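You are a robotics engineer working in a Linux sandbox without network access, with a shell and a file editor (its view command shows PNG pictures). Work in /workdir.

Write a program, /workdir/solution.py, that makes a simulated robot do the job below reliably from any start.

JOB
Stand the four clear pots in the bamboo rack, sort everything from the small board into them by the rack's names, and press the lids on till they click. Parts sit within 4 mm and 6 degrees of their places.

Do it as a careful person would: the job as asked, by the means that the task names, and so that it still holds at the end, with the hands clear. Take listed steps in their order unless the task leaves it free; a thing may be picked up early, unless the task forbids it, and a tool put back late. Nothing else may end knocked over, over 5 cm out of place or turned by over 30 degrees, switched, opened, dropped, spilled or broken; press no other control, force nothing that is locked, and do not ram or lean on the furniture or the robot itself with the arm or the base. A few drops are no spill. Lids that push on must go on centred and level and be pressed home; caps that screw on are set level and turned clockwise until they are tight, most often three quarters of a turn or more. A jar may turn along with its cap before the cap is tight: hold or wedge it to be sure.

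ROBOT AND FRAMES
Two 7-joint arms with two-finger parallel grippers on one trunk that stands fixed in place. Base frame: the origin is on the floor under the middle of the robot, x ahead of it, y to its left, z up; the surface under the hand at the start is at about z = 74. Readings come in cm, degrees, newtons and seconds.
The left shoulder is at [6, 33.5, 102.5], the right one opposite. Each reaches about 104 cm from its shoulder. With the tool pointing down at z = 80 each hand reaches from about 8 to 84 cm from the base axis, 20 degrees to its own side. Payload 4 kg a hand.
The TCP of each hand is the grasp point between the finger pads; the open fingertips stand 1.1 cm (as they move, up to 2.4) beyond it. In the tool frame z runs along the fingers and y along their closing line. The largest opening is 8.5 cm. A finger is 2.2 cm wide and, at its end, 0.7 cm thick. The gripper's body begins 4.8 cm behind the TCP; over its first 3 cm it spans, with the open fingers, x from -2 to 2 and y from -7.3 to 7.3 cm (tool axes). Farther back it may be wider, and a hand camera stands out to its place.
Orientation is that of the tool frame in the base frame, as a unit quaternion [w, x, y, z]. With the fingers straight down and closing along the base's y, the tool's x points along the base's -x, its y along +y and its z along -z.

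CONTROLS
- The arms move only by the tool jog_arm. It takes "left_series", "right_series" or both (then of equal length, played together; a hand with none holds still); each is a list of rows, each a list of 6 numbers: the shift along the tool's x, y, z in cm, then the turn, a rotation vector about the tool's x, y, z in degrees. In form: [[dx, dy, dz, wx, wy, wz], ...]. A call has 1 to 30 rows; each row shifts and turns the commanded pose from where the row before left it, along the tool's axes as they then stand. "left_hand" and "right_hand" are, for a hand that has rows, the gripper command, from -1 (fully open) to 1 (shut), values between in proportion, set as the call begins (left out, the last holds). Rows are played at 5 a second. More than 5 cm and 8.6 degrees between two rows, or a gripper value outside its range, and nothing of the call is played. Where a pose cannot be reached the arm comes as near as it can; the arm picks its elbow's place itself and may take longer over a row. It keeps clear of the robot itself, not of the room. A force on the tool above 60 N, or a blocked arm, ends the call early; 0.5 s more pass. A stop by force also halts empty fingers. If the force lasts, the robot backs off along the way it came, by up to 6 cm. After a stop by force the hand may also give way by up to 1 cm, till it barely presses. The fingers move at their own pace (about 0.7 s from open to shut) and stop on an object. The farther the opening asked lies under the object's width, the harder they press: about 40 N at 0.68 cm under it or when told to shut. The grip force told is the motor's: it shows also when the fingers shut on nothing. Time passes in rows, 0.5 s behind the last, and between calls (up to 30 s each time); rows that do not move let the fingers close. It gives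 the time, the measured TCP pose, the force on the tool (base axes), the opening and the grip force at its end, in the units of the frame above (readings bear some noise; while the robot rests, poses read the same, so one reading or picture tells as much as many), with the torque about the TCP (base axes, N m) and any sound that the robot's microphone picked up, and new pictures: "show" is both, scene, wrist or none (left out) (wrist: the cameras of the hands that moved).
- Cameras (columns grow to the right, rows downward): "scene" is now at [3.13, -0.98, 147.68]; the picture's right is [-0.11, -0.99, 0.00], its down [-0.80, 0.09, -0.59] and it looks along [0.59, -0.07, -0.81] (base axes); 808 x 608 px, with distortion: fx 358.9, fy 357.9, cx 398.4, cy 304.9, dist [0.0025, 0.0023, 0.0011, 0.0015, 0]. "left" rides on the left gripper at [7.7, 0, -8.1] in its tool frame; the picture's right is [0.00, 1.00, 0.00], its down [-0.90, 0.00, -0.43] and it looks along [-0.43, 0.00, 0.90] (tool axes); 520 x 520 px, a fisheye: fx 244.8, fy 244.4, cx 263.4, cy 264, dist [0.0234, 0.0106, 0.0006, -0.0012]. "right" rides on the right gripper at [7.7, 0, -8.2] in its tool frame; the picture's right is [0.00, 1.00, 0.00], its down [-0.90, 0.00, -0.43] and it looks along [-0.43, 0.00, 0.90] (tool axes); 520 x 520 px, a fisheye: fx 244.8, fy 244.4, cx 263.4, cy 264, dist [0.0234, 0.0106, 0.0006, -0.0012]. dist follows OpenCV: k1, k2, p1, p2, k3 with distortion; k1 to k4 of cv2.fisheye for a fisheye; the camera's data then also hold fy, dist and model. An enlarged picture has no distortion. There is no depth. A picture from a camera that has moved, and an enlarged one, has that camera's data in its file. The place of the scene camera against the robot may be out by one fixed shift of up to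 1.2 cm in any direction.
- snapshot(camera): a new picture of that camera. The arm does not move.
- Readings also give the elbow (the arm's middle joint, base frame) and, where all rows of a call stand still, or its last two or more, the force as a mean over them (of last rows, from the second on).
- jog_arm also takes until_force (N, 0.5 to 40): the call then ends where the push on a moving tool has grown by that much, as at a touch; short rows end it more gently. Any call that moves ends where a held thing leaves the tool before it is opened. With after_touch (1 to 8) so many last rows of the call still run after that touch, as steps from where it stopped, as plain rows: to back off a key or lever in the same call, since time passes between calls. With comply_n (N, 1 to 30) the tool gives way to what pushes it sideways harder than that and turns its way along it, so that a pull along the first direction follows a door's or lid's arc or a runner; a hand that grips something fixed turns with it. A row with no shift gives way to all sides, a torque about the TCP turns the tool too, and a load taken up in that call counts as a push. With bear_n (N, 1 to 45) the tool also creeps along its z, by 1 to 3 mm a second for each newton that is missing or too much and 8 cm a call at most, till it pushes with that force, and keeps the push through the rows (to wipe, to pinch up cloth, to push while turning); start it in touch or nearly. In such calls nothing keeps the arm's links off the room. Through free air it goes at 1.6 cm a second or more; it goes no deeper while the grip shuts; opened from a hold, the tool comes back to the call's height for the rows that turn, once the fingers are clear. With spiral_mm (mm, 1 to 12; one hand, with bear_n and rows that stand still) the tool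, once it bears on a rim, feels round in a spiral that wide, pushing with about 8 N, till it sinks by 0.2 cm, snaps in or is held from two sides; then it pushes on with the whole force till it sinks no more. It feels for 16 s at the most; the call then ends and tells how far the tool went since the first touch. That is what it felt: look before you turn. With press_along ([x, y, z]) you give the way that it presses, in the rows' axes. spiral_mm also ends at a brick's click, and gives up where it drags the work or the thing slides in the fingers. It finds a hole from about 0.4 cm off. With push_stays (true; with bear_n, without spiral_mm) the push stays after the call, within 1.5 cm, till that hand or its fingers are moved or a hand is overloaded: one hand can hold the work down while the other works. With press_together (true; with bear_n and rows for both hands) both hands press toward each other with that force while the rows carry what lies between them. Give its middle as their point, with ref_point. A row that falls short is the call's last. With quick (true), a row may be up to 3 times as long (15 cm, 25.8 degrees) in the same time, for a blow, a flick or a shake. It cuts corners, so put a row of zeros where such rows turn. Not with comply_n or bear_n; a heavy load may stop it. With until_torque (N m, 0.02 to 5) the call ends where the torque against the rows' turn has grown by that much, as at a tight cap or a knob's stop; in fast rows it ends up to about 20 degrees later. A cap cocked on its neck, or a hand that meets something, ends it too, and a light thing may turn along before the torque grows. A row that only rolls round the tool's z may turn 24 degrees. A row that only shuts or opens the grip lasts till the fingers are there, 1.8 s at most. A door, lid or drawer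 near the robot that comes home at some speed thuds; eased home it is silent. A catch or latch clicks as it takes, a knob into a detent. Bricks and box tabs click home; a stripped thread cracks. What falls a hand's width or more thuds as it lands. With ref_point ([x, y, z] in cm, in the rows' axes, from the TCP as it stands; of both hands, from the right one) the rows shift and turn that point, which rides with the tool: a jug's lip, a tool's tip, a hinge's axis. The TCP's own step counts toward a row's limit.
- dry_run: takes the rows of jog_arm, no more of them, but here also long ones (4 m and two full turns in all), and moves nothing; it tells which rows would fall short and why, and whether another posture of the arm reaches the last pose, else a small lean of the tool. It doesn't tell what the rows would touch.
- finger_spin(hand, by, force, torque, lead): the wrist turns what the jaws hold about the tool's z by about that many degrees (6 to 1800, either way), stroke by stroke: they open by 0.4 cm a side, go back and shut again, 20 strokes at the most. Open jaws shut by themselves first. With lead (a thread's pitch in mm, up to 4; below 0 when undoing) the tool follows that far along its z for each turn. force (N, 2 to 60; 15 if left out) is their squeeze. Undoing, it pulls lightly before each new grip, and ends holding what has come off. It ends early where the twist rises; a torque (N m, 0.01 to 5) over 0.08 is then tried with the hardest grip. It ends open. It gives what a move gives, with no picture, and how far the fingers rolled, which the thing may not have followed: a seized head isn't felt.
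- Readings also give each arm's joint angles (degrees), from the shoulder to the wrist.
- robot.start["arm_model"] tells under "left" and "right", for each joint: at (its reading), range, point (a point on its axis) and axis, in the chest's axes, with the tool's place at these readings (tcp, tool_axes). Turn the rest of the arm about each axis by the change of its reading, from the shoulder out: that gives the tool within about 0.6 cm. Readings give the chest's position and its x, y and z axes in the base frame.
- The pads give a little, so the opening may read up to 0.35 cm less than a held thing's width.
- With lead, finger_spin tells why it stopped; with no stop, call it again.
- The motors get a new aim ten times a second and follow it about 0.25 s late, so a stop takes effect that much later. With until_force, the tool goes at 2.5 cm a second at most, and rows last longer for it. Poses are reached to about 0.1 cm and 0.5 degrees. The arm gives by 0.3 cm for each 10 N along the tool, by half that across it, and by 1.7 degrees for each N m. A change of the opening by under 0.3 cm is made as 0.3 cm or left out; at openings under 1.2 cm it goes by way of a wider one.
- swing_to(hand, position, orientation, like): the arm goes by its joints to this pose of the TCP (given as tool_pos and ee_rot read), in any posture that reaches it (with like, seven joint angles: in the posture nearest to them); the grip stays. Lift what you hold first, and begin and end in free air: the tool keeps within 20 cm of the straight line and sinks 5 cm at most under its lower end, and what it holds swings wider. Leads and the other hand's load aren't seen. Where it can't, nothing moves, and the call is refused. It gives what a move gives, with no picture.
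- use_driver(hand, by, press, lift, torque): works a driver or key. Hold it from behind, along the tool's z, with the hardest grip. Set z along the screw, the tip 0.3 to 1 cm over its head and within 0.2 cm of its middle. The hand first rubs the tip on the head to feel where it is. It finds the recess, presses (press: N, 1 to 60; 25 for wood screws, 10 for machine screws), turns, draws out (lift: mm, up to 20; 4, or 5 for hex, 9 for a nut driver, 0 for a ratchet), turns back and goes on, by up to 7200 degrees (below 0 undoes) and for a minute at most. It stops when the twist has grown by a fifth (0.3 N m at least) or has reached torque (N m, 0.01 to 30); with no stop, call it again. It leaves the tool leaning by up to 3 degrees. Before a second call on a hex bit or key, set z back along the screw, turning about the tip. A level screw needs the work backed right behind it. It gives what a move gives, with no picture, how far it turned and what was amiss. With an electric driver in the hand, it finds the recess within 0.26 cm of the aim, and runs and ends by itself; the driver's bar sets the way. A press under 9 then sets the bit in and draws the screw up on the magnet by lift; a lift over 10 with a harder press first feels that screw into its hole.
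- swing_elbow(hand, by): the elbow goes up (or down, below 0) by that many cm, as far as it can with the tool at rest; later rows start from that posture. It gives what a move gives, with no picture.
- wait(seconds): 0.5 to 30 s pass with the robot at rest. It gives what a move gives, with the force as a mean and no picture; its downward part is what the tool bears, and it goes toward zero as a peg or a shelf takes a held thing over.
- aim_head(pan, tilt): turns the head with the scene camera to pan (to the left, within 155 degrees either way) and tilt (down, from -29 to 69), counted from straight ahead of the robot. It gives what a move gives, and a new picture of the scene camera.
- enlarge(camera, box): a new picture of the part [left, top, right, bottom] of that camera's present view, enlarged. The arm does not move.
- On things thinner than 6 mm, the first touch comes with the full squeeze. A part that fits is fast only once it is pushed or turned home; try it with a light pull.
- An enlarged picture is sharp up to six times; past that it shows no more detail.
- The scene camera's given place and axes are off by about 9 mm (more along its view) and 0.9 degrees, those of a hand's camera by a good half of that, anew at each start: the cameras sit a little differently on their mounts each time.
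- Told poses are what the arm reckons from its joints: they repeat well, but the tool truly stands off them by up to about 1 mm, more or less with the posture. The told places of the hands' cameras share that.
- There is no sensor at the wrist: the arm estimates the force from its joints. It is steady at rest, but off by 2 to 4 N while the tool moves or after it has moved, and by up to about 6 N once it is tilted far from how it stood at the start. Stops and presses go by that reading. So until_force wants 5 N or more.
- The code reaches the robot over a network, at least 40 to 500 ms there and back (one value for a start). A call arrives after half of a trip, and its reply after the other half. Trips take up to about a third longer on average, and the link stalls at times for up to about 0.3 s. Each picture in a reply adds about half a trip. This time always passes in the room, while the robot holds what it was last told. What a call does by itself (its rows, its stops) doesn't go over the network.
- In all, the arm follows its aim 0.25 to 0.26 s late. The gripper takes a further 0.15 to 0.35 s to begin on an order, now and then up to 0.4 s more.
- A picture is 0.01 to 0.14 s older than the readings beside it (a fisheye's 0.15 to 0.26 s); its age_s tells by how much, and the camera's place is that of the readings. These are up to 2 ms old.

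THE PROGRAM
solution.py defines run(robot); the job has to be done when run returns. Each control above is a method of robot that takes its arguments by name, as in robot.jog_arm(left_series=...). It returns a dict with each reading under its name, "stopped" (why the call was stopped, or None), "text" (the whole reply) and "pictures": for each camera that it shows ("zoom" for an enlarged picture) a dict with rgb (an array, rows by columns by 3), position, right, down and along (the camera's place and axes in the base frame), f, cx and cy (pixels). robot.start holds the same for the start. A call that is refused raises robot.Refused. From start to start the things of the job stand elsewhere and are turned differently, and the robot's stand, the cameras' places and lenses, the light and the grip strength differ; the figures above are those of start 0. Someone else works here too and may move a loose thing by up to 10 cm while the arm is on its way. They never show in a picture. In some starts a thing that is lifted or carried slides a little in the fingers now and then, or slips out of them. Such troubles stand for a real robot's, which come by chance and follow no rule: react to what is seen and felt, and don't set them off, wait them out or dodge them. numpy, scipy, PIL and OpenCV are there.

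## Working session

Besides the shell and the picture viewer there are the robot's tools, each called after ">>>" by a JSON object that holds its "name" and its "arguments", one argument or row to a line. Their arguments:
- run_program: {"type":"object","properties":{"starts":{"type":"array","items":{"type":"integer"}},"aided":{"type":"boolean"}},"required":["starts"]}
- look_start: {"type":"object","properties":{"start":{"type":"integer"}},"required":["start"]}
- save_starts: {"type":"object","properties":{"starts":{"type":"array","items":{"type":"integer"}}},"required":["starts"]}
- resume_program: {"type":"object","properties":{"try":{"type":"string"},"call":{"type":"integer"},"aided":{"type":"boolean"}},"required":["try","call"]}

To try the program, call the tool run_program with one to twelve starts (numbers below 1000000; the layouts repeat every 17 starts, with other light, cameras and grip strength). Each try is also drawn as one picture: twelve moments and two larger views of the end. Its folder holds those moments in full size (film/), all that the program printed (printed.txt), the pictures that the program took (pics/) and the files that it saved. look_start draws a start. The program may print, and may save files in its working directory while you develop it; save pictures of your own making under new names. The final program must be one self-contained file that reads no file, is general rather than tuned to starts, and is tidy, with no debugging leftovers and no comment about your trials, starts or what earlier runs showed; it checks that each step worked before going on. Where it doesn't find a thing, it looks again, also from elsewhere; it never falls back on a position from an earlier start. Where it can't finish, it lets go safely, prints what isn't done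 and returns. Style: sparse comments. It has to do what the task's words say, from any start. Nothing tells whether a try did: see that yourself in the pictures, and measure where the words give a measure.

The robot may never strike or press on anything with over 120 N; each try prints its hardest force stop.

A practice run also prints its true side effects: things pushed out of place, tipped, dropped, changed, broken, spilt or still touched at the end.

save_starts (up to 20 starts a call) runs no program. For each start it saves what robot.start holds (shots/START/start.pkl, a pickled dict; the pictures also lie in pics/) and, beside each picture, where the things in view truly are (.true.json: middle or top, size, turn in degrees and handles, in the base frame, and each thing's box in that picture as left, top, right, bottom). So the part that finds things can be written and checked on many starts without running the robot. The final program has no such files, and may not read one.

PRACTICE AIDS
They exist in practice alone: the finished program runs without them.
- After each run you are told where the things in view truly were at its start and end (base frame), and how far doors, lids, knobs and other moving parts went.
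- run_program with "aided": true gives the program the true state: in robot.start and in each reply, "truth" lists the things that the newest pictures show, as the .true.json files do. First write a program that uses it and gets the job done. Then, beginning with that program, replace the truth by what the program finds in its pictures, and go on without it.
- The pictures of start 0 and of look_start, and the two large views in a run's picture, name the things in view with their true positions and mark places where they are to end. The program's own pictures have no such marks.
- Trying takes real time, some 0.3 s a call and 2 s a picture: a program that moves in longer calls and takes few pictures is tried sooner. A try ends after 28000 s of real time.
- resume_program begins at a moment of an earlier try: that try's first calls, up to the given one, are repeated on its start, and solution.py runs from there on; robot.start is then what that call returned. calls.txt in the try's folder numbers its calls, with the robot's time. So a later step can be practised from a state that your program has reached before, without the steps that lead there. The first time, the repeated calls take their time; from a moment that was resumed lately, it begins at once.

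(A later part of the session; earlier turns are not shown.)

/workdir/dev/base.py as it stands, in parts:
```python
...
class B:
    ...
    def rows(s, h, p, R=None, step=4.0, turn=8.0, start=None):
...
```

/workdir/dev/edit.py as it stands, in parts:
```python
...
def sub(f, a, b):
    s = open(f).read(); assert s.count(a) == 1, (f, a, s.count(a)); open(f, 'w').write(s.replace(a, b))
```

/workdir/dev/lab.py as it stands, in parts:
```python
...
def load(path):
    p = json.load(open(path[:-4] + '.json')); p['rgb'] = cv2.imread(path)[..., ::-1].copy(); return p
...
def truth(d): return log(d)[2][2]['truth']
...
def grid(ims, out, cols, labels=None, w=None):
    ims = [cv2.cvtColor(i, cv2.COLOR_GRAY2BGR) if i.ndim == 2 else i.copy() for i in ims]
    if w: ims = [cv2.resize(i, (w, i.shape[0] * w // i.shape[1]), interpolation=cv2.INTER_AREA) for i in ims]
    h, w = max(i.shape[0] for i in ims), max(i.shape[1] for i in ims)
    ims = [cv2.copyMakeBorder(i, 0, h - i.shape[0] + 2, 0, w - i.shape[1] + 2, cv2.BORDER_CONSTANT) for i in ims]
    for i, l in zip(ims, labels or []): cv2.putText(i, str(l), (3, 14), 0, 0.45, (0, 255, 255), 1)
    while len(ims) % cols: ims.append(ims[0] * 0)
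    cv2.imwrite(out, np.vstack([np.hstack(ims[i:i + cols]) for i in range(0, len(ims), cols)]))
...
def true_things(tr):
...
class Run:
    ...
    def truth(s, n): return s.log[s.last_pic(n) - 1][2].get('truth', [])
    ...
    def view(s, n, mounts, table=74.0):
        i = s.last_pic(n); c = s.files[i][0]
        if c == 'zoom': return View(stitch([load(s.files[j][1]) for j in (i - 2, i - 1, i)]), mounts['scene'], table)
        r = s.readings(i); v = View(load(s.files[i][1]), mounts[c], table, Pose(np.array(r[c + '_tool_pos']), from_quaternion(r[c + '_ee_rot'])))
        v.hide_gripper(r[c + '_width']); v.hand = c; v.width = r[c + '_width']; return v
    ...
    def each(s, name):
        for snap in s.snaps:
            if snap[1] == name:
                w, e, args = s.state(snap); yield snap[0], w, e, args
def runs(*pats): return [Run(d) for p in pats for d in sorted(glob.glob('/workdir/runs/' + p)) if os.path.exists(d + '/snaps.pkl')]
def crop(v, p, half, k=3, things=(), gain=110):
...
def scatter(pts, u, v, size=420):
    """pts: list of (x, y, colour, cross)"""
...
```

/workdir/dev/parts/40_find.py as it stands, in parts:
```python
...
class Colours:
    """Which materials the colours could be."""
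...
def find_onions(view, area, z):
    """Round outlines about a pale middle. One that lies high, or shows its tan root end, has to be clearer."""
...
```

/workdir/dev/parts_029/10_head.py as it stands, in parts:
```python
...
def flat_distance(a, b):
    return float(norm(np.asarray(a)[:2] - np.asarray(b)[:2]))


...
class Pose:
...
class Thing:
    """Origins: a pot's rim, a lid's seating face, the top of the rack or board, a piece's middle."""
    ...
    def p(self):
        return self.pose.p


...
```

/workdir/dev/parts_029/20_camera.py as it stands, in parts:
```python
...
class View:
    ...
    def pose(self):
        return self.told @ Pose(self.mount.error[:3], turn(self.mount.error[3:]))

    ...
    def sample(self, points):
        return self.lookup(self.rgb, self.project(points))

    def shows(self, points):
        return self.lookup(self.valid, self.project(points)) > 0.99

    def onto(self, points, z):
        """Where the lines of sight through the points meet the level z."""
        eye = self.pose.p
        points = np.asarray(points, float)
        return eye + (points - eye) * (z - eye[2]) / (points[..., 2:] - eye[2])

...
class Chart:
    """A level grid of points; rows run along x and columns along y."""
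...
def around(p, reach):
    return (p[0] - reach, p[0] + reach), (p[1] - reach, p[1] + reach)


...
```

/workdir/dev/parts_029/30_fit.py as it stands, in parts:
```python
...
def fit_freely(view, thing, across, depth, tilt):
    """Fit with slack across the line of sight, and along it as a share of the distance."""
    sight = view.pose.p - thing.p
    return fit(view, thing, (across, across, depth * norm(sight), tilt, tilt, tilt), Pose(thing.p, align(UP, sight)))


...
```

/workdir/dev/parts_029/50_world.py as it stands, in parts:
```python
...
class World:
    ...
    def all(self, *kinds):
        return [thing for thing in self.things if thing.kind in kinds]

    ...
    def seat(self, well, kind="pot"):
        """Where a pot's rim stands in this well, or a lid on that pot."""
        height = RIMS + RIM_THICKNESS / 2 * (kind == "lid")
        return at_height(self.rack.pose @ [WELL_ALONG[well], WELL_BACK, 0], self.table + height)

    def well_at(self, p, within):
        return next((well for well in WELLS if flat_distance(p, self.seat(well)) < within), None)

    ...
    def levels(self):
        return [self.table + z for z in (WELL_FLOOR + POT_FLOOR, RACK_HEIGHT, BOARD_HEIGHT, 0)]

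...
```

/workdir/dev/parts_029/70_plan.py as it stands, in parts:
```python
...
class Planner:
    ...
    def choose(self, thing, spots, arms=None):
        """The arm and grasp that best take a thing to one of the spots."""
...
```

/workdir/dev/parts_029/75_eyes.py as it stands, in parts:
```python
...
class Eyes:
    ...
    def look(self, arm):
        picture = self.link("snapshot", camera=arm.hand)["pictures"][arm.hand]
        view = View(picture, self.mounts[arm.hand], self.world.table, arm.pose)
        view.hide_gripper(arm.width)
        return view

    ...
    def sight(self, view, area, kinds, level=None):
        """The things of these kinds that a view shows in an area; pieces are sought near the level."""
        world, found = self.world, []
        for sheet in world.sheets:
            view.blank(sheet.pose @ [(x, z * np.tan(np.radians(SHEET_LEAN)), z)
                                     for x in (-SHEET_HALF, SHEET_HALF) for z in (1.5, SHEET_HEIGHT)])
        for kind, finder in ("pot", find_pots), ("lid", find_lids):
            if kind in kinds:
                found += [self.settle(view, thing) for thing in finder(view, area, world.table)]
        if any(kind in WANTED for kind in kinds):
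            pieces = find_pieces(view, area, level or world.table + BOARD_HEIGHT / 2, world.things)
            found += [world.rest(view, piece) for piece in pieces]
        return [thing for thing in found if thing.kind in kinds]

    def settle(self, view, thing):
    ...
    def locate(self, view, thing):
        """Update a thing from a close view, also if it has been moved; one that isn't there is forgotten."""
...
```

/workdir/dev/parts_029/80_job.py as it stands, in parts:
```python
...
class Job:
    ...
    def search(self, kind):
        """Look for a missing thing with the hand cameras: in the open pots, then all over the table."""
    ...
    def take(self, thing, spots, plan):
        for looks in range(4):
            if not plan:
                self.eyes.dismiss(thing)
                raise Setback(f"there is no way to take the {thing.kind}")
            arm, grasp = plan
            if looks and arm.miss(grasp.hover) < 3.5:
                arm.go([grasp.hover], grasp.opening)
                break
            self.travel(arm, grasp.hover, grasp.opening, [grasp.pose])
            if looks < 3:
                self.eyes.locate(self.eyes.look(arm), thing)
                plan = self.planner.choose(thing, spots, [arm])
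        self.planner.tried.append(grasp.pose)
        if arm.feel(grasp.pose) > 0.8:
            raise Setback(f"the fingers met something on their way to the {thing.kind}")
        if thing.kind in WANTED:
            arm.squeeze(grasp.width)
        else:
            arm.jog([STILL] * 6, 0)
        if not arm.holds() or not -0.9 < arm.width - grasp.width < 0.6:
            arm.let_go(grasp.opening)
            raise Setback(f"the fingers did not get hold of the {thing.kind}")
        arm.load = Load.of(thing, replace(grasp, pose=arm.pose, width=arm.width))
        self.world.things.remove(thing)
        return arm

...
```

View /workdir/dev/m0.png

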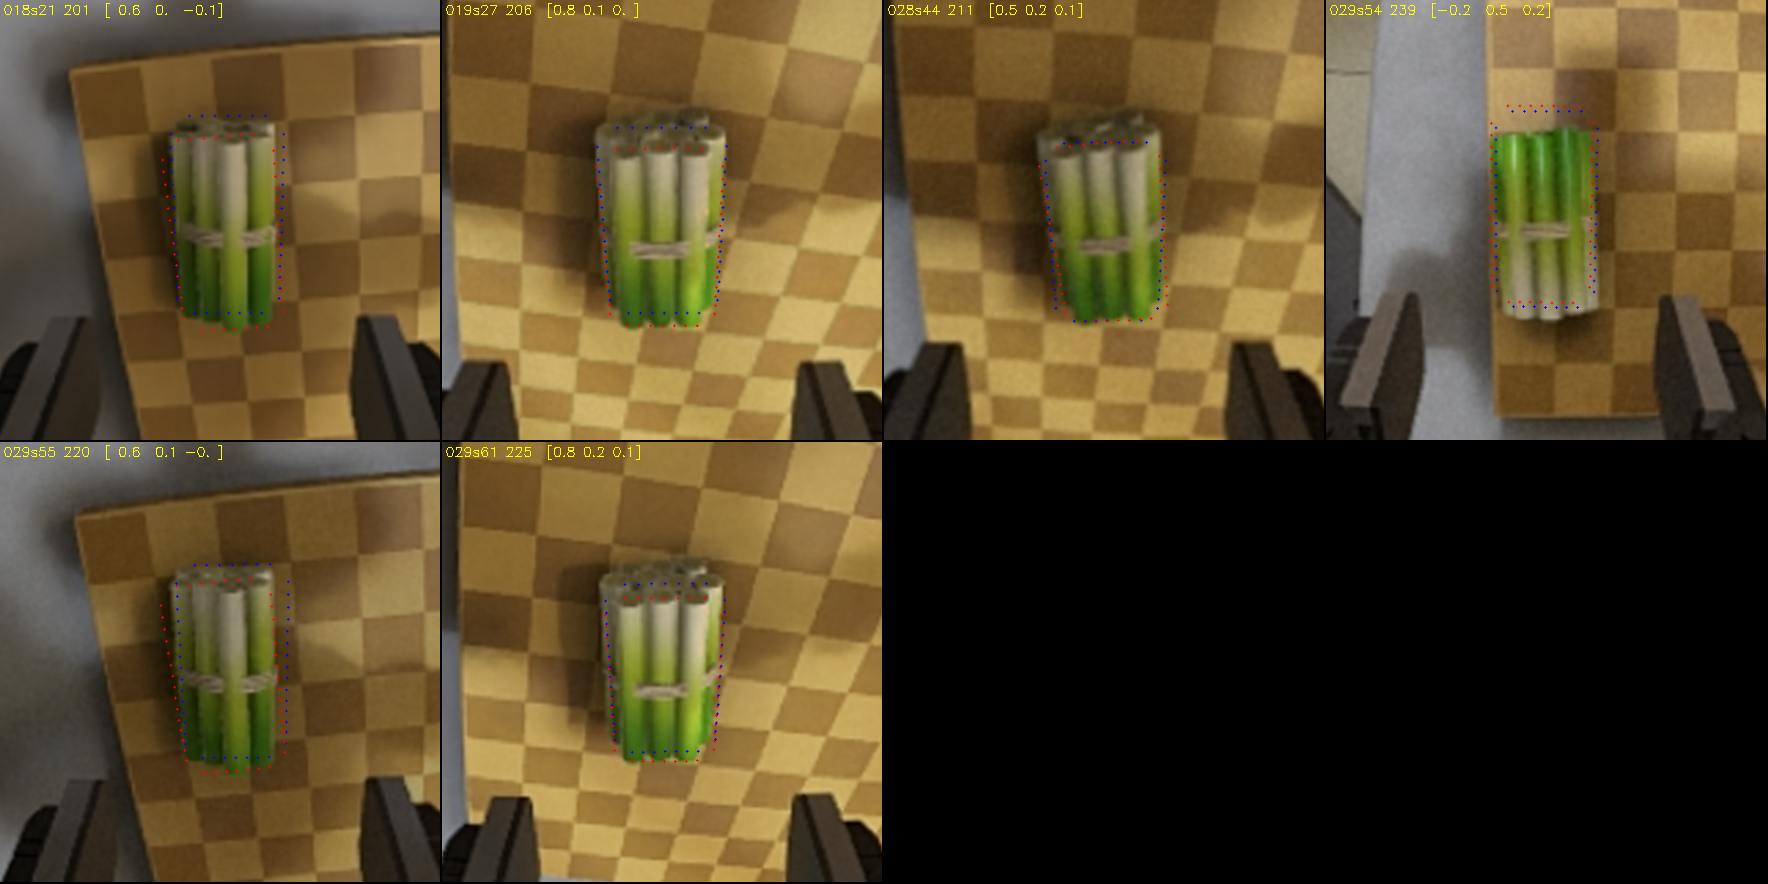

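```bash
J=/tmp/bash_jobs.1000/2993a4d918c7; for i in $(seq 1 100); do [ -f $J/rc ] && break; sleep 5; done; cat $J/stdout $J/stderr; cat $J/rc; cd /workdir/dev; diff -r parts parts_029
```

```text
185 found; rms [0.22 0.19 0.13] median [0.14 0.13 0.05] 10 shown

real	7m2.312s
user	6m38.624s
sys	0m1.365s
188 found; rms [0.22 0.19 0.13] median [0.14 0.13 0.06] 6 shown

real	6m44.393s
user	6m10.871s
sys	0m1.209s
0
diff -r parts/40_find.py parts_029/40_find.py
211,212c211,213
<     hidden, distance = ~view.shows(chart.points), norm(chart.points - spot, axis=2)
<     free = ~np.any([hidden, *(covers(other, chart.points, 0.2) for other in others)], axis=0)
---
>     free, distance = view.shows(chart.points), norm(chart.points - spot, axis=2)
>     for other in others:
>         free &= ~covers(other, chart.points, 0.2)
223,224c224,225
<         layers = [(leaf + 0.35 * hidden, leafy(kind), 1), *ends.get(kind, []),
<                   (leaf, lambda u, v: leafy(kind, 0.7)(u, v) & ~leafy(kind)(u, v), -1)]
---
>         layers = [(leaf, leafy(kind), 1), (leaf, lambda u, v: leafy(kind, 0.7)(u, v) & ~leafy(kind)(u, v), -1)]
>         layers += ends.get(kind, [])
```

```bash
cd /workdir/dev; python - <<'EOF'
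from edit import *
sub('80_job.py', """            if looks < 3:
                self.eyes.locate(self.eyes.look(arm), thing)
                plan = self.planner.choose(thing, spots, [arm])
""", """            if looks < 3:
                try:
                    self.eyes.locate(self.eyes.look(arm), thing)
                except Setback:
                    self.planner.tried.append(grasp.pose)
                    raise
                plan = self.planner.choose(thing, spots, [arm])
""")
sub('75_eyes.py', """        return [thing for thing in found if thing.kind in kinds]
""", """        return [thing for thing in found if thing.kind in kinds and thing.p[0] > world.area[0][0] - 1]
""")
EOF
awk -F'[][]' '$2>=105 && $2<=135' ../runs/029_start58/notes.txt | cut -c1-330; echo; awk -F'[][]' '$2>=46 && $2<=62' ../runs/029_start54/notes.txt | cut -c1-330; echo;  awk -F'[][]' '$2>=274 && $2<=295' ../runs/029_start62/notes.txt | cut -c1-330
```

```text
[107] survey () -> view table 74.00 rack@[ 57.03 -10.85  76.  ]yaw-92 err[ 0.03 -0.05] z75.0 t0; pot@[58.8   4.55 79.9 ]tilt0 err[ 0.1  -0.05] z77.3 t0; pot@[58.42 -5.62 79.9 ]tilt0 err[ 0.12 -0.02] z77.3 t0; pot@[ 58.03 -15.92  79.9 ]tilt0 err[ 0.13 -0.02] z77.3 t0; pot@[ 57.54 -26.11  79.9 ]tilt0 err[ 0.04 -0.01] z77.3 t0; lid
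[107] choose (onion@[67.99 -9.51 75.6 ]yaw0, ..) -> (right, <c0.5 [68.12 -9.58 77.19]y-30r-0p-15 o5.2>) 
[109] locate (onion@[67.99 -9.51 75.6 ]yaw0) ->  onion@[68.02 -9.48 75.6 ]yaw-0 err[-0.08  0.02] z75.6 t0
[109] choose (onion@[68.02 -9.48 75.6 ]yaw-0, .., (right)) -> (right, <c0.5 [68.14 -9.56 77.19]y-30r-0p-15 o5.2>) 
[111] feel ([68.14 -9.56 77.19]y-30r-0p-15) -> -0.04 at [68.13 -9.6  77.15]y-30r0p-15 w5.21 gf0 F[-0.4  1.   0.1] 
[112] squeeze (3.30) ->  at [68.13 -9.59 77.19]y-30r-0p-15 w3.12 gf13 F[-0.7  1.4 -0.1] 
[114] carry (right, ..) -> [59.77  5.58 78.8 ]y-135 at [59.8   5.59 84.63]y-135 w3.00 gf10 F[-1.5  0.7 -1. ]  j[ 46.  60.  31.  48. -28.  77.  22.]
[115] find_seat (0, load(onion [0.55 0.   1.5 ])) -> [58.79  4.53 79.9 ] rack err[ 0.02 -0.05] z75.0 t0 pot err[ 0.09 -0.07] z77.3 t0
[117] feel ([59.96  5.69 78.8 ]y-135) -> -0.02 at [59.98  5.69 78.78]y-135 w3.00 gf10 F[-0.5 -0.5  0.2] 
[120] inspect (0) -> () onion@[60.37  6.08 76.6 ]yaw-104 err[-0.23  0.18] z76.6 t90
[122] inspect (0) -> () onion@[60.37  6.08 76.6 ]yaw-104 err[-0.23  0.18] z76.6 t90
[122] sort_piece (right, 0) SETBACK the onion does not show in its pot
[122] do (onion, 0) SETBACK the onion has to be tried afresh
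[129] survey () -> view table 74.00 rack@[ 57.05 -10.85  76.  ]yaw-92 err[ 0.05 -0.05] z75.0 t0; pot@[58.84  4.54 79.9 ]tilt0 err[0.04 0.04] z77.3 t0; pot@[58.45 -5.62 79.9 ]tilt0 err[ 0.05 -0.02] z77.3 t0; pot@[ 58.04 -15.92  79.9 ]tilt0 err[ 0.14 -0.02] z77.3 t0; pot@[ 57.54 -26.12  79.9 ]tilt0 err[ 0.04 -0.02] z77.3 t0; onion
[129] choose (onion@[59.35 25.2  77.  ]yaw0, ..) -> (left, <c0.0 [59.63 25.68 78.5 ]y60 o5.2>) 
[131] locate (onion@[59.35 25.2  77.  ]yaw0) ->  onion@[59.51 25.31 77.  ]yaw-0 err[0.01 0.01] z77.0 t0
[131] choose (onion@[59.51 25.31 77.  ]yaw-0, .., (left)) -> (left, <c0.0 [59.78 25.79 78.5 ]y60 o5.2>) 
[133] feel ([59.78 25.79 78.5 ]y60) -> -0.07 at [59.78 25.82 78.43]y60 w5.24 gf0 F[0.2 0.2 0.4] 
[134] squeeze (3.30) ->  at [59.78 25.82 78.48]y60 w3.12 gf14 F[0.3 0.3 0.5] 
[135] FAULT drop onion [59.77 25.79 84.6 ]y60 4/14

[46] survey () -> view table 74.11 rack@[66.69 -5.94 76.11]yaw-92 err[-0.01 -0.04] z75.0 t0; pot@[ 49.09 -25.94  79.41]tilt0 err[-0.01  0.06] z76.7 t0; pot@[ 49.34 -14.28  79.41]tilt0 err[-0.06  0.02] z76.7 t0; pot@[68.16  9.38 80.01]tilt0 err[ 0.06 -0.02] z77.3 t0; pot@[50.09 -0.67 79.41]tilt0 err[-0.01  0.03] z76.7 t0; lid@[ 4
[46] choose (pot@[50.09 -0.67 79.41]tilt0, [[67.96 -0.88 80.01  0.  ]]) -> (right, <c0.0 [47.05 -3.71 79.11]y-45 o2.3>) 
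[48] locate (pot@[50.09 -0.67 79.41]tilt0) ->  pot@[50.04 -0.7  79.41]tilt0 err[-0.06  0.  ] z76.7 t0
[48] choose (pot@[50.04 -0.7  79.41]tilt0, [[67.96 -0.88 80.01  0.  ]], (right)) -> (right, <c0.0 [47.   -3.74 79.11]y-45 o2.3>) 
[50] feel ([47.   -3.74 79.11]y-45) -> -0.04 at [47.01 -3.71 79.07]y-45 w2.32 gf0 F[ 1.3  0.9 -0.2] 
[52] do (pot, 1) SETBACK the fingers did not get hold of the pot
[59] survey () -> view table 74.11 rack@[66.69 -5.94 76.11]yaw-92 err[-0.01 -0.04] z75.0 t0; pot@[68.16  9.38 80.01]tilt0 err[ 0.06 -0.02] z77.3 t0; pot@[ 49.09 -25.94  79.41]tilt0 err[-0.01  0.06] z76.7 t0; pot@[ 49.34 -14.28  79.41]tilt0 err[-0.06  0.02] z76.7 t0; pot@[51.67  7.03 79.41]tilt0 err[0.07 0.03] z76.7 t0; lid@[ 46.
[59] choose (pot@[51.67  7.03 79.41]tilt0, [[67.95 -0.88 80.01  0.  ]]) -> (right, <c0.0 [48.62  3.99 79.11]y-45 o2.3>) 
[61] locate (pot@[51.67  7.03 79.41]tilt0) ->  pot@[51.65  7.06 79.41]tilt0 err[0.05 0.06] z76.7 t0
[61] choose (pot@[51.65  7.06 79.41]tilt0, [[67.95 -0.88 80.01  0.  ]], (right)) -> (right, <c0.0 [48.61  4.02 79.11]y-45 o2.3>) 

[275] locate (lid@[ 58.77 -17.89  79.92]tilt0) ->  lid@[ 58.77 -17.8   80.12]tilt0 err[0.07 0.1 ] z81.1 t0
[275] press_lid (right, 2) ->  
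[275] do (lid, 2) ->  
[275] choose (lid@[ 42.16 -45.84  74.67]tilt0, [[ 58.15 -28.13  80.12   0.  ]]) -> (right, <c0.0 [ 42.16 -45.84  77.63]y-120 o4.5>) 
[277] locate (lid@[ 42.16 -45.84  74.67]tilt0) ->  lid@[ 42.21 -45.81  74.67]tilt0 err[ 0.11 -0.01] z75.6 t0
[277] choose (lid@[ 42.21 -45.81  74.67]tilt0, [[ 58.15 -28.13  80.12   0.  ]], (right)) -> (right, <c0.0 [ 42.21 -45.81  77.63]y-120 o4.5>) 
[279] feel ([ 42.21 -45.81  77.63]y-120) -> -0.10 at [ 42.27 -45.77  77.53]y-120 w4.56 gf0 F[2.  0.3 2.9] 
[281] do (lid, 3) SETBACK the fingers did not get hold of the lid
[288] survey () -> view table 74.07 rack@[ 57.7  -12.83  76.07]yaw-92 err[ 0.   -0.13] z75.0 t0; pot@[59.63  2.52 79.97]tilt0 err[0.03 0.12] z77.3 t0; pot@[59.09 -7.65 79.97]tilt0 err[-0.01 -0.05] z77.3 t0; pot@[ 58.64 -17.88  79.97]tilt0 err[-0.06  0.02] z77.3 t0; pot@[ 58.13 -28.07  79.97]tilt0 err[0.03 0.03] z77.3 t0; onion@[
[288] choose (lid@[ 41.7  -39.78  74.67]tilt0, [[ 58.2  -28.16  80.12   0.  ]]) -> (right, <c0.1 [ 41.7  -39.78  77.63]y-60 o4.5>) 
[290] locate (lid@[ 41.7  -39.78  74.67]tilt0) ->  lid@[ 41.73 -39.78  74.67]tilt0 err[0.03 0.02] z75.7 t0
[290] choose (lid@[ 41.73 -39.78  74.67]tilt0, [[ 58.2  -28.16  80.12   0.  ]], (right)) -> (right, <c0.1 [ 41.73 -39.78  77.63]y-60 o4.5>) 
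[292] feel ([ 41.73 -39.78  77.63]y-60) -> -0.01 at [ 41.72 -39.67  77.62]y-60 w4.48 gf0 F[ 1.  -0.4  1.7] 
[294] FAULT drop lid [ 48.78 -34.67  86.29]y-78 7/13
```

```bash
cd /workdir/dev; cat > t38.py <<'EOF'
from lab import *
import lab
r=Run('029_start58')
ims=[]
for n,w,e,a in r.each('inspect'):
    if n in (120,122):
        v=r.view(n,e.mounts,w.table)
        u=[t for t in true_things(r.truth(n)) if t.kind=='onion' and w.well_at(t.p,4.2)==0][0]
        s=fit_freely(v,Thing('onion',Pose(u.p)),0.2,0.03,0); print(n,u.p,s.pose.p,s.support,s.shown)
        c=Colours(v.sample(Chart(around(u.p,1.0),u.p[2],0.2).points)); print(' red',np.percentile(c.red,[10,50,90]),'blue',np.percentile(c.blue,[10,50,90]),c.skin.mean(),c.tan.mean())
        ims.append(crop(v,u.p,70,4)); ims.append(crop(v,u.p,70,4,[([u],(0,0,255))]))
grid(ims,'m0.png',4,w=420)
EOF
python t38.py; python sumr.py '029*' | grep -v FAULT | grep -v "slipped out" | cut -c1-200
```

```text
120 [60.6  5.9 76.6] [61.06  6.27 77.25] 0.3920554717381795 1.0
 red [0.08 0.09 0.11] blue [-0.32 -0.27 -0.23] 0.94 0.94
122 [60.6  5.9 76.6] [60.78  5.94 76.67] 0.6132068634033203 1.0
 red [0.01 0.02 0.04] blue [-0.16 -0.11 -0.04] 0.39 0.39
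== 029s51 332 calls
  onions ['r2.1/-96/z76.6', 'r2.3/-2/z76.7', 'r1.9/119/z76.6']
  presses 20 32 45 45s! 20! 20 32! 20 32! | lid 0.70 0.42 0.40 0.42 | pot 0.59 0.62 0.58 0.55 | pieces -0.09 -0.06 -0.02 0.01 -0.04 0.03
== 029s52 370 calls
  onions ['r2.1/85/z76.5', 'r2.3/-152/z76.6', 'r2.5/-45/z76.6']
  presses 20 32! 20! 20! 20 32! | lid 0.33 0.27 0.46 0.41 | pot 0.31 0.57 0.48 0.47 | pieces -0.03 -0.07 0.43 -0.01 0.10 -0.05 0.03
   [131] HEARD thud
   [187] do (jalapeno, 1) SETBACK the jalapeno is not where it was seen
   [196] do (jalapeno, 1) SETBACK the jalapeno is not where it was seen
   [217] do (jalapeno, 1) SETBACK the jalapeno is not where it was seen
== 029s53 464 calls
  onions ['r22.5/155/z1.6', 'r1.5/-90/z76.7', 'r2.0/49/z76.6']
  presses 20 32! 20 32! 20 32! | lid 0.93 0.39 0.40 | pot 0.63 0.62 0.59 0.53 | pieces 0.07 -0.09 -0.01 0.02 0.01 0.06
   [126] HEARD thud
   [163] do (onion, 0) SETBACK no further onion is in sight
   [200] do (onion, 0) SETBACK no further onion is in sight
   [236] do (onion, 0) SETBACK no further onion is in sight
   [272] do (onion, 0) SETBACK no further onion is in sight
   [308] do (onion, 0) SETBACK no further onion is in sight
== 029s54 345 calls
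  onions ['r1.9/-86/z76.6', 'r2.0/27/z76.6', 'r2.4/138/z76.6']
  presses 20 32! 20 32! 20 32! 20 32! | lid 0.26 0.28 0.35 0.32 | pot 0.52 0.58 0.55 | pieces -0.03 -0.04 -0.02 -0.09 0.05 0.02 -0.08
   [37] STOPPED stopped in row 9 (left hand): the held thing left the tool; the commanded pose is now the measured one
   [52] do (pot, 1) SETBACK the fingers did not get hold of the pot
   [280] HEARD thud
== 029s55 323 calls
  onions ['r1.8/173/z76.6', 'r2.0/-55/z76.6', 'r2.3/51/z76.6']
  presses 20 32! 20! 20 32! 20! | lid 0.31 0.38 0.35 0.39 | pot 0.39 0.41 0.48 | pieces 0.07 0.04 0.98 -0.07 0.05 0.02
== 029s56 309 calls
  onions ['r2.2/17/z76.7', 'r2.4/123/z76.6', 'r1.7/-123/z76.6']
  presses 20 32! 20! 20! 20 32! | lid 0.43 0.33 0.41 | pot 0.48 0.50 0.47 | pieces -0.03 -0.03 0.01 0.05 0.03 -0.05 0.03
   [40] STOPPED stopped in row 6 (left hand): the held thing left the tool; the commanded pose is now the measured one
== 029s57 310 calls
  onions ['r2.5/72/z76.5', 'r2.3/-21/z76.7', 'r1.1/-178/z76.7']
  presses 20! 20 32! 20! 20 32! | lid 0.20 0.34 0.41 | pot 0.86 0.47 0.60 0.35 | pieces -0.02 -0.08 -0.04 0.07 -0.09 0.05
== 029s58 345 calls
  onions ['r2.1/-59/z76.6', 'r1.7/152/z76.6', 'r2.4/39/z76.6']
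  presses 20 32! 20! 20! 20 32! | lid 0.36 0.45 0.36 0.45 | pot 0.53 0.64 0.65 0.56 | pieces -0.02 0.93 1.05 -0.03 0.01 -0.00 -0.07
   [122] sort_piece (right, 0) SETBACK the onion does not show in its pot
== 029s59 323 calls
  onions ['r2.0/-50/z76.6', 'r2.5/43/z76.6', 'r2.3/150/z76.6']
  presses 20 32! 20 32! 20! 20 32! | lid 0.34 0.37 0.40 0.38 | pot 0.47 0.61 0.55 0.61 | pieces 0.04 0.04 0.01 -0.05 -0.13 -0.01
== 029s60 327 calls
  onions ['r1.9/-124/z76.7', 'r2.4/-14/z76.6', 'r2.3/89/z76.6']
  presses 20 32! 20! 20! 20 32! | lid 0.33 0.37 0.41 0.37 | pot 0.50 0.49 0.53 0.65 | pieces 0.03 0.10 1.51 0.03 -0.07 -0.01 0.04
== 029s61 329 calls
  onions ['r1.8/33/z76.5', 'r2.3/-75/z76.6', 'r1.7/163/z76.7']
  presses 20! 20! 20 32! 20! | lid 0.34 0.36 0.37 0.41 | pot 0.45 0.54 0.50 0.53 | pieces 0.03 -0.00 -0.02 -0.08 0.02 0.01 -0.09
== 029s62 337 calls
  onions ['r2.4/-39/z76.6', 'r2.2/-138/z76.6', 'r2.4/48/z76.6']
  presses 20 32! 20! 20 32! 20 32! | lid 0.43 0.33 0.35 0.39 | pot 0.49 0.66 0.56 0.53 | pieces -0.03 2.32 0.09 0.01 0.04 -0.07
   [281] do (lid, 3) SETBACK the fingers did not get hold of the lid
```

View /workdir/dev/m0.png

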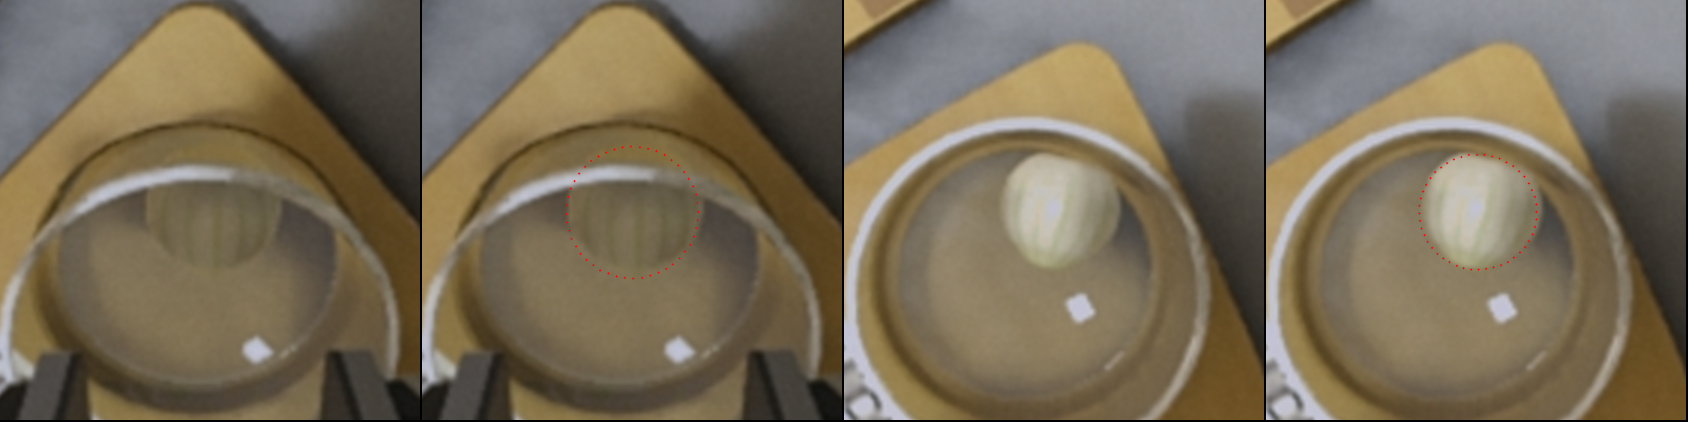

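```bash
cd /workdir/dev; cat > t39.py <<'EOF'
from lab import *
P=[];rows=[]
for r in runs('018*','019*','028*','029*'):
    for name in ('locate','inspect','survey'):
        for n,w,e,a in r.each(name):
            if name=='locate' and a[0][0]!='onion': continue
            if name=='inspect' and a[0]!=0: continue
            if name=='survey':
                n+=0
                continue
            v=r.view(n,e.mounts,w.table)
            for u in true_things(r.truth(n)):
                if u.kind!='onion' or u.p[2]<70: continue
                if name=='locate' and flat_distance(u.p,a[0][1])>3: continue
                if name=='inspect' and w.well_at(u.p,4.2)!=0: continue
                pts=Chart(around(u.p,1.0),u.p[2],0.2).points
                if not v.shows(pts).all(): continue
                c=Colours(v.sample(pts))
                rows.append((c.skin.mean(),c.tan.mean(),np.median(c.light),np.median(c.blue),np.median(c.red),r.name,n,name))
                P.append((np.median(c.light),np.median(c.blue),(0,0,255) if c.tan.mean()<0.7 else (200,0,0) if name=='locate' else (0,150,0),False))
rows.sort(key=lambda x:x[1])
for x in rows[:14]: print(np.round(x[:5],2),*x[5:])
print(len(rows))
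cv2.imwrite('m0.png',scatter(P,'light','blue',700))
EOF
time python t39.py
```

```text
[ 0.39  0.39  0.53 -0.11  0.02] 029s58 122 inspect
[ 0.44  0.44  0.32 -0.09  0.02] 019s25 137 inspect
[ 0.62  0.63  0.28 -0.14  0.04] 028s44 151 inspect
[ 0.69  0.69  0.69 -0.13  0.03] 028s40 190 inspect
[ 0.74  0.74  0.23 -0.15  0.02] 029s51 166 inspect
[ 0.74  0.74  0.63 -0.13  0.02] 029s57 184 inspect
[ 0.77  0.77  0.26 -0.14  0.04] 029s52 155 inspect
[ 0.85  0.85  0.14 -0.18  0.05] 029s51 153 inspect
[ 0.87  0.87  0.55 -0.22  0.  ] 029s53 210 inspect
[ 0.89  0.89  0.54 -0.23  0.01] 029s53 172 inspect
[ 0.9   0.9   0.64 -0.23  0.02] 029s53 137 inspect
[ 0.9   0.9   0.62 -0.24  0.02] 029s53 281 inspect
[ 0.91  0.91  0.39 -0.25  0.01] 019s24 105 inspect
[ 0.91  0.91  0.6  -0.23  0.02] 029s53 245 inspect
349
real	0m8.063s
user	0m5.359s
sys	0m1.370s
```

View /workdir/dev/m0.png

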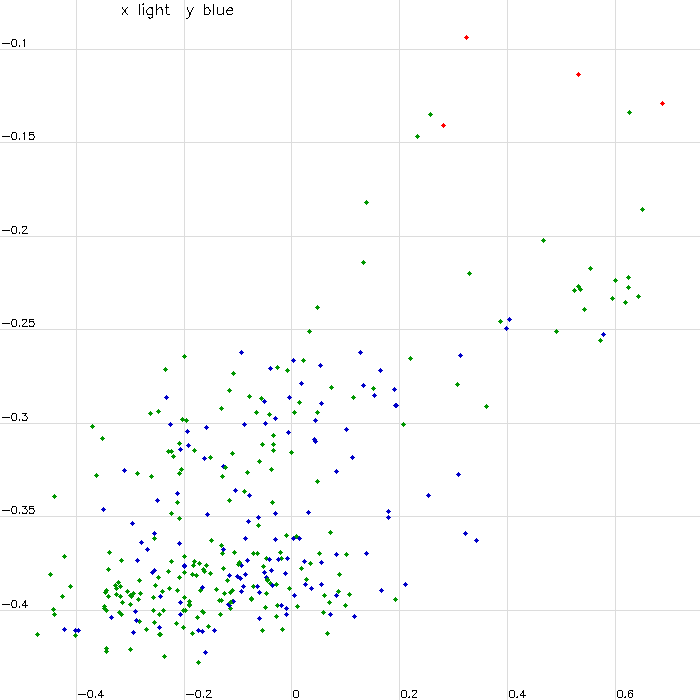

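```bash
cd /workdir/dev; cat > t40.py <<'EOF'
from lab import *
import lab
if sys.argv[1]=='new':
    init=Colours.__init__
    def new(self,rgb):
        init(self,rgb); red,blue=self.red,self.blue
        self.tan = (blue < np.interp(self.light,(0,0.4),(-0.12,-0.03))) & (blue > -0.85) & (red > -0.1) & (red < 0.27)
        self.skin = self.tan & (red < np.minimum(0.05 - 0.3 * blue, 0.19))
    Colours.__init__=new
miss=false=tot=0
for r in runs('028*','029*','019_start2[456]'):
    for name in ('inspect','locate'):
      for n,w,e,a in r.each(name):
        if name=='locate' and a[0][0]!='onion': continue
        if r.name=='029s53' and 180<n<320: continue
        v=r.view(n,e.mounts,w.table)
        c,reach,z=(w.seat(a[0]),7,w.levels()[0]) if name=='inspect' else (a[0][1],14,a[0][1][2]-1.6)
        T=[u for u in true_things(r.truth(n)) if u.kind=='onion']
        S=[o for o in find_onions(v,around(c,reach),z) if o.p[0]>w.area[0][0]-1]
        for o in S:
            if not any(flat_distance(v.onto(o.p,u.p[2]),u.p)<1.5 for u in T): false+=1; print('false',r.name,n,name,o.p)
        for u in T:
            if flat_distance(u.p,c)<(4.2 if name=='inspect' else 2):
                tot+=1
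                if not any(flat_distance(v.onto(o.p,u.p[2]),u.p)<1.5 for o in S): miss+=1; print('miss',r.name,n,name,u.p)
print('total',tot,'miss',miss,'false',false)
EOF
export OMP_NUM_THREADS=1; (python t40.py old > o1.txt 2>&1 &  python t40.py new > o2.txt 2>&1; wait); tail -1 o1.txt o2.txt 2>/dev/null || (tail -n1 o1.txt; tail -n1 o2.txt); diff o1.txt o2.txt; grep false o2.txt
```

```text
total 223 miss 10 false 14
total 223 miss 9 false 20
2a3
> false 028s34 121 locate [ 90.23 -12.74  77.82]
4d4
< false 028s34 121 locate [ 89.63 -13.25  76.44]
6a7
> false 028s34 184 locate [ 90.19 -12.71  77.78]
8a10,12
> false 028s34 186 locate [91.72  1.1  75.22]
> false 028s35 143 locate [60.68 13.73 75.58]
> false 028s38 104 inspect [54.43  3.7  76.53]
12c16
< false 028s44 223 inspect [ 66.23 -21.15  76.23]
---
> false 028s44 194 inspect [63.97  3.08 77.09]
15c19,21
< false 029s53 389 inspect [ 60.77 -32.83  76.39]
---
> false 029s52 98 locate [86.07  8.88 75.46]
> false 029s53 389 inspect [ 60.7  -32.59  75.36]
> false 029s55 112 inspect [54.55  3.39 77.  ]
17,19c23
< miss 029s58 122 inspect [60.6  5.9 76.6]
< false 029s58 255 inspect [ 57.7 -24.3  76.6]
< false 029s59 113 locate [82.06 -1.38 75.46]
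---
> false 029s59 113 locate [81.99 -1.37 75.49]
20a25
> false 029s60 208 inspect [57.92 -4.06 76.71]
25c30
< total 223 miss 10 false 14
---
> total 223 miss 9 false 20
false 028s34 313 inspect [ 72.74 -27.47  76.27]
false 028s34 121 locate [ 90.23 -12.74  77.82]
false 028s34 121 locate [89.87  0.92 75.51]
false 028s34 123 locate [90.44 -5.71 75.31]
false 028s34 174 locate [74.81  2.07 75.71]
false 028s34 184 locate [ 90.19 -12.71  77.78]
false 028s34 184 locate [89.8   1.05 75.55]
false 028s34 186 locate [90.34 -5.66 75.34]
false 028s34 186 locate [91.72  1.1  75.22]
false 028s35 143 locate [60.68 13.73 75.58]
false 028s38 104 inspect [54.43  3.7  76.53]
false 028s40 156 locate [47.43 18.67 76.25]
false 028s40 201 locate [47.83 17.93 77.63]
false 028s44 194 inspect [63.97  3.08 77.09]
false 029s52 98 locate [86.07  8.88 75.46]
false 029s53 389 inspect [ 60.7  -32.59  75.36]
false 029s55 112 inspect [54.55  3.39 77.  ]
false 029s59 113 locate [81.99 -1.37 75.49]
false 029s60 208 inspect [57.92 -4.06 76.71]
false 019s26 195 inspect [ 60.11 -25.75  76.75]
total 223 miss 9 false 20
```

```bash
cd /workdir/dev; python - <<'EOF'
import re
for run,thr in (('029_start51',0.69),('029_start53',0.9),('028_start38',0.7)):
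    N=open(f'/workdir/runs/{run}/notes.txt').read().split('\n')
    for i,l in enumerate(N):
        if ' feel ' in l and 'load(lid' in N[i-1] and 'find_seat' in N[i-1] and float(re.search(r'-> (\S+)',l)[1])>thr:
            print('==',run); print('\n'.join(x[:260] for x in N[i-8:i+9]))
EOF
```

```text
== 029_start51
[260] survey () -> view table 73.96 rack@[ 60.86 -12.78  75.96]yaw-80 err[-0.04  0.02] z75.0 t0; pot@[59.4   2.65 79.86]tilt0 err[0.   0.05] z77.3 t0; pot@[61.12 -7.54 79.86]tilt0 err[0.02 0.06] z77.3 t0; pot@[ 62.96 -17.57  79.86]tilt0 err[-0.04  0.13] z77.3 
[260] choose (lid@[60.22 20.38 75.96]tilt0, [[59.41  2.49 80.01  0.  ]]) -> (left, <c0.0 [60.22 20.38 78.92]y53 o4.5>) 
[262] locate (lid@[60.22 20.38 75.96]tilt0) ->  lid@[60.18 20.41 75.96]tilt0 err[-0.02  0.11] z77.0 t0
[262] choose (lid@[60.18 20.41 75.96]tilt0, [[59.41  2.49 80.01  0.  ]], (left)) -> (left, <c0.0 [60.18 20.41 78.92]y53 o4.5>) 
[264] feel ([60.18 20.41 78.92]y53) -> -0.01 at [60.16 20.4  78.91]y52 w4.52 gf0 F[-1.4  0.1 -1.6] 
[267] carry (left, [[59.41  2.49 80.01  0.  ]]) -> [59.4   2.48 82.99]y82 at [59.46  2.43 86.55]y82 w2.40 gf32 F[-0.9 -0.1 -0.4]  j[28. 50. -4. 62.  4. 68. 66.]
[268] check_grip (load(lid [-0.01 -0.    2.98])) ->  lid@[59.41  2.56 83.52]tilt0 err[0.01 0.16] z84.7 t0
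[268] find_seat (0, load(lid [-0.13  0.07  3.03])) -> [59.36  2.35 80.01] rack err[-0.08  0.05] z75.0 t0 pot err[-0.04 -0.25] z77.3 t0
[270] feel ([59.38  2.23 82.64]y82) -> 0.70 at [59.45  2.25 83.34]y82r-1p1 w2.40 gf32 F[-2.2  0.7 -1.2] stop
[274] HEARD snap
[274] STOPPED stopped in row 10 (left hand): it sank and bears again, or is held from two sides; the commanded pose is now the measured one
[277] locate (lid@[59.87  2.39 79.82]tilt2) ->  lid@[59.56  2.34 80.01]tilt0 err[-0.04  0.14] z81.1 t0
[277] press_lid (left, 0) ->  
[277] do (lid, 0) ->  
[277] choose (lid@[ 45.19 -45.22  74.56]tilt0, [[61.18 -7.63 80.01  0.  ]]) -> (right, <c0.1 [ 45.19 -45.22  77.52]y-60 o4.5>) 
[280] locate (lid@[ 45.19 -45.22  74.56]tilt0) ->  lid@[ 45.29 -45.2   74.56]tilt0 err[-0.01  0.1 ] z75.6 t0
[280] choose (lid@[ 45.29 -45.2   74.56]tilt0, [[61.18 -7.63 80.01  0.  ]], (right)) -> (right, <c0.1 [ 45.29 -45.2   77.52]y-60 o4.5>) 
== 029_start53
[394] survey () -> view table 74.00 rack@[ 58.22 -18.81  76.  ]yaw-90 err[0.02 0.09] z75.0 t0; pot@[59.34 -3.41 79.9 ]tilt0 err[0.14 0.09] z77.3 t0; pot@[ 59.37 -13.62  79.9 ]tilt0 err[-0.13  0.28] z77.3 t0; pot@[ 59.52 -23.84  79.9 ]tilt0 err[0.12 0.16] z77.3
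[394] choose (lid@[ 76.91 -46.46  74.6 ]tilt0, [[ 59.29 -13.71  80.05   0.  ]]) -> (right, <c0.9 [ 76.49 -46.57  77.78]y-165r-0p18 o4.5>) 
[396] locate (lid@[ 76.91 -46.46  74.6 ]tilt0) ->  lid@[ 76.95 -46.5   74.6 ]tilt0 err[0.15 0.1 ] z75.6 t0
[396] choose (lid@[ 76.95 -46.5   74.6 ]tilt0, [[ 59.29 -13.71  80.05   0.  ]], (right)) -> (right, <c0.9 [ 76.52 -46.62  77.78]y-165r-0p18 o4.5>) 
[398] feel ([ 76.52 -46.62  77.78]y-165r-0p18) -> -0.10 at [ 76.67 -46.62  77.72]y-165r-0p18 w4.49 gf0 F[-2.1  0.  -0.1] 
[401] carry (right, [[ 59.29 -13.71  80.05   0.  ]]) -> [ 59.26 -14.02  83.15]y-95r-0p18 at [ 59.21 -14.01  86.74]y-95r-0p19 w2.40 gf43 F[-1.4  0.6  0.3]  j[ 19.  41.  16.  85. -35.  56.  98.]
[402] check_grip (load(lid [-0.68 -0.    3.04])) ->  lid@[ 59.3  -13.71  82.99]tilt1 err[0.1  0.09] z84.1 t1
[402] find_seat (1, load(lid [-0.91  0.06  3.65])) -> [ 59.32 -13.69  80.05] rack err[0.08 0.1 ] z75.0 t0 pot err[-0.18  0.21] z77.3 t0
[404] feel ([ 59.26 -13.94  83.4 ]y-95r-0p18) -> 0.93 at [ 59.24 -13.97  84.33]y-95r-0p18 w2.40 gf43 F[-1.4  1.1  0.6] stop
[406] HEARD snap
[410] locate (lid@[ 59.59 -13.52  80.37]tilt1) ->  lid@[ 59.55 -13.69  80.05]tilt0 err[0.05 0.21] z81.1 t0
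[410] press_lid (right, 1) ->  
[410] do (lid, 1) ->  
[410] choose (lid@[ 56.54 -49.07  74.6 ]tilt0, [[ 59.48 -23.78  80.05   0.  ]]) -> (right, <c0.0 [ 56.54 -49.07  77.56]y-105 o4.5>) 
[412] locate (lid@[ 56.54 -49.07  74.6 ]tilt0) ->  lid@[ 56.6  -49.09  74.6 ]tilt0 err[0.1  0.11] z75.6 t0
[412] choose (lid@[ 56.6  -49.09  74.6 ]tilt0, [[ 59.48 -23.78  80.05   0.  ]], (right)) -> (right, <c0.0 [ 56.6  -49.09  77.56]y-105 o4.5>) 
[414] feel ([ 56.6  -49.09  77.56]y-105) -> -0.09 at [ 56.52 -48.97  77.47]y-105 w4.49 gf0 F[-0.9  0.1  1. ] 
== 028_start38
[245] locate (lid@[63.26 17.49 74.65]tilt0) ->  lid@[63.25 17.48 74.65]tilt0 err[-0.05  0.08] z75.7 t0
[245] choose (lid@[63.25 17.48 74.65]tilt0, [[59.39 -0.87 80.1   0.  ]], (left)) -> (left, <c0.0 [63.25 17.48 77.62]y53 o4.5>) 
[247] feel ([63.25 17.48 77.62]y53) -> -0.12 at [63.23 17.51 77.5 ]y52 w4.52 gf0 F[-0.3 -0.8  0.2] 
[250] carry (left, [[59.39 -0.87 80.1   0.  ]]) -> [59.41 -0.86 82.98]y82 at [59.32 -0.86 86.56]y82 w2.44 gf31 F[ 0.5 -0.4 -0.9]  j[31. 53. -3. 56.  2. 71. 64.]
[251] check_grip (load(lid [ 0.01 -0.    2.88])) ->  lid@[59.35 -0.88 83.65]tilt1 err[0.05 0.12] z84.7 t0
[251] find_seat (0, load(lid [ 0.01 -0.05  2.91])) -> [59.57 -1.17 80.1 ] rack err[-0.04  0.03] z75.0 t0 pot err[ 0.07 -0.27] z77.3 t0
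[253] check_grip (load(lid [ 0.01 -0.05  2.91])) ->  lid@[59.56 -1.16 83.64]tilt0 err[-0.04  0.14] z84.7 t1
[253] find_seat (0, load(lid [ 0.04 -0.01  2.93])) -> [59.57 -1.24 80.1 ] rack err[-0.06  0.01] z75.0 t0 pot err[ 0.07 -0.34] z77.3 t0
[255] feel ([59.57 -1.23 82.64]y82) -> 0.77 at [59.62 -1.23 83.41]y82 w2.44 gf32 F[-1.3  0.2  0.9] stop
[259] HEARD snap
[259] STOPPED stopped in row 10 (left hand): it sank and bears again, or is held from two sides; the commanded pose is now the measured one
[262] locate (lid@[60.11 -2.27 79.89]tilt1) ->  lid@[59.69 -1.67 80.1 ]tilt0 err[-0.01 -0.07] z81.1 t0
[262] press_lid (left, 0) ->  
[262] do (lid, 0) ->  
[262] choose (lid@[ 64.64 -48.55  74.65]tilt0, [[ 57.61 -11.57  80.1    0.  ]]) -> (right, <c0.1 [ 64.64 -48.55  77.62]y-60 o4.5>) 
[265] locate (lid@[ 64.64 -48.55  74.65]tilt0) ->  lid@[ 64.69 -48.55  74.65]tilt0 err[-0.01  0.05] z75.6 t0
[265] choose (lid@[ 64.69 -48.55  74.65]tilt0, [[ 57.61 -11.57  80.1    0.  ]], (right)) -> (right, <c0.1 [ 64.69 -48.55  77.62]y-60 o4.5>) 
```

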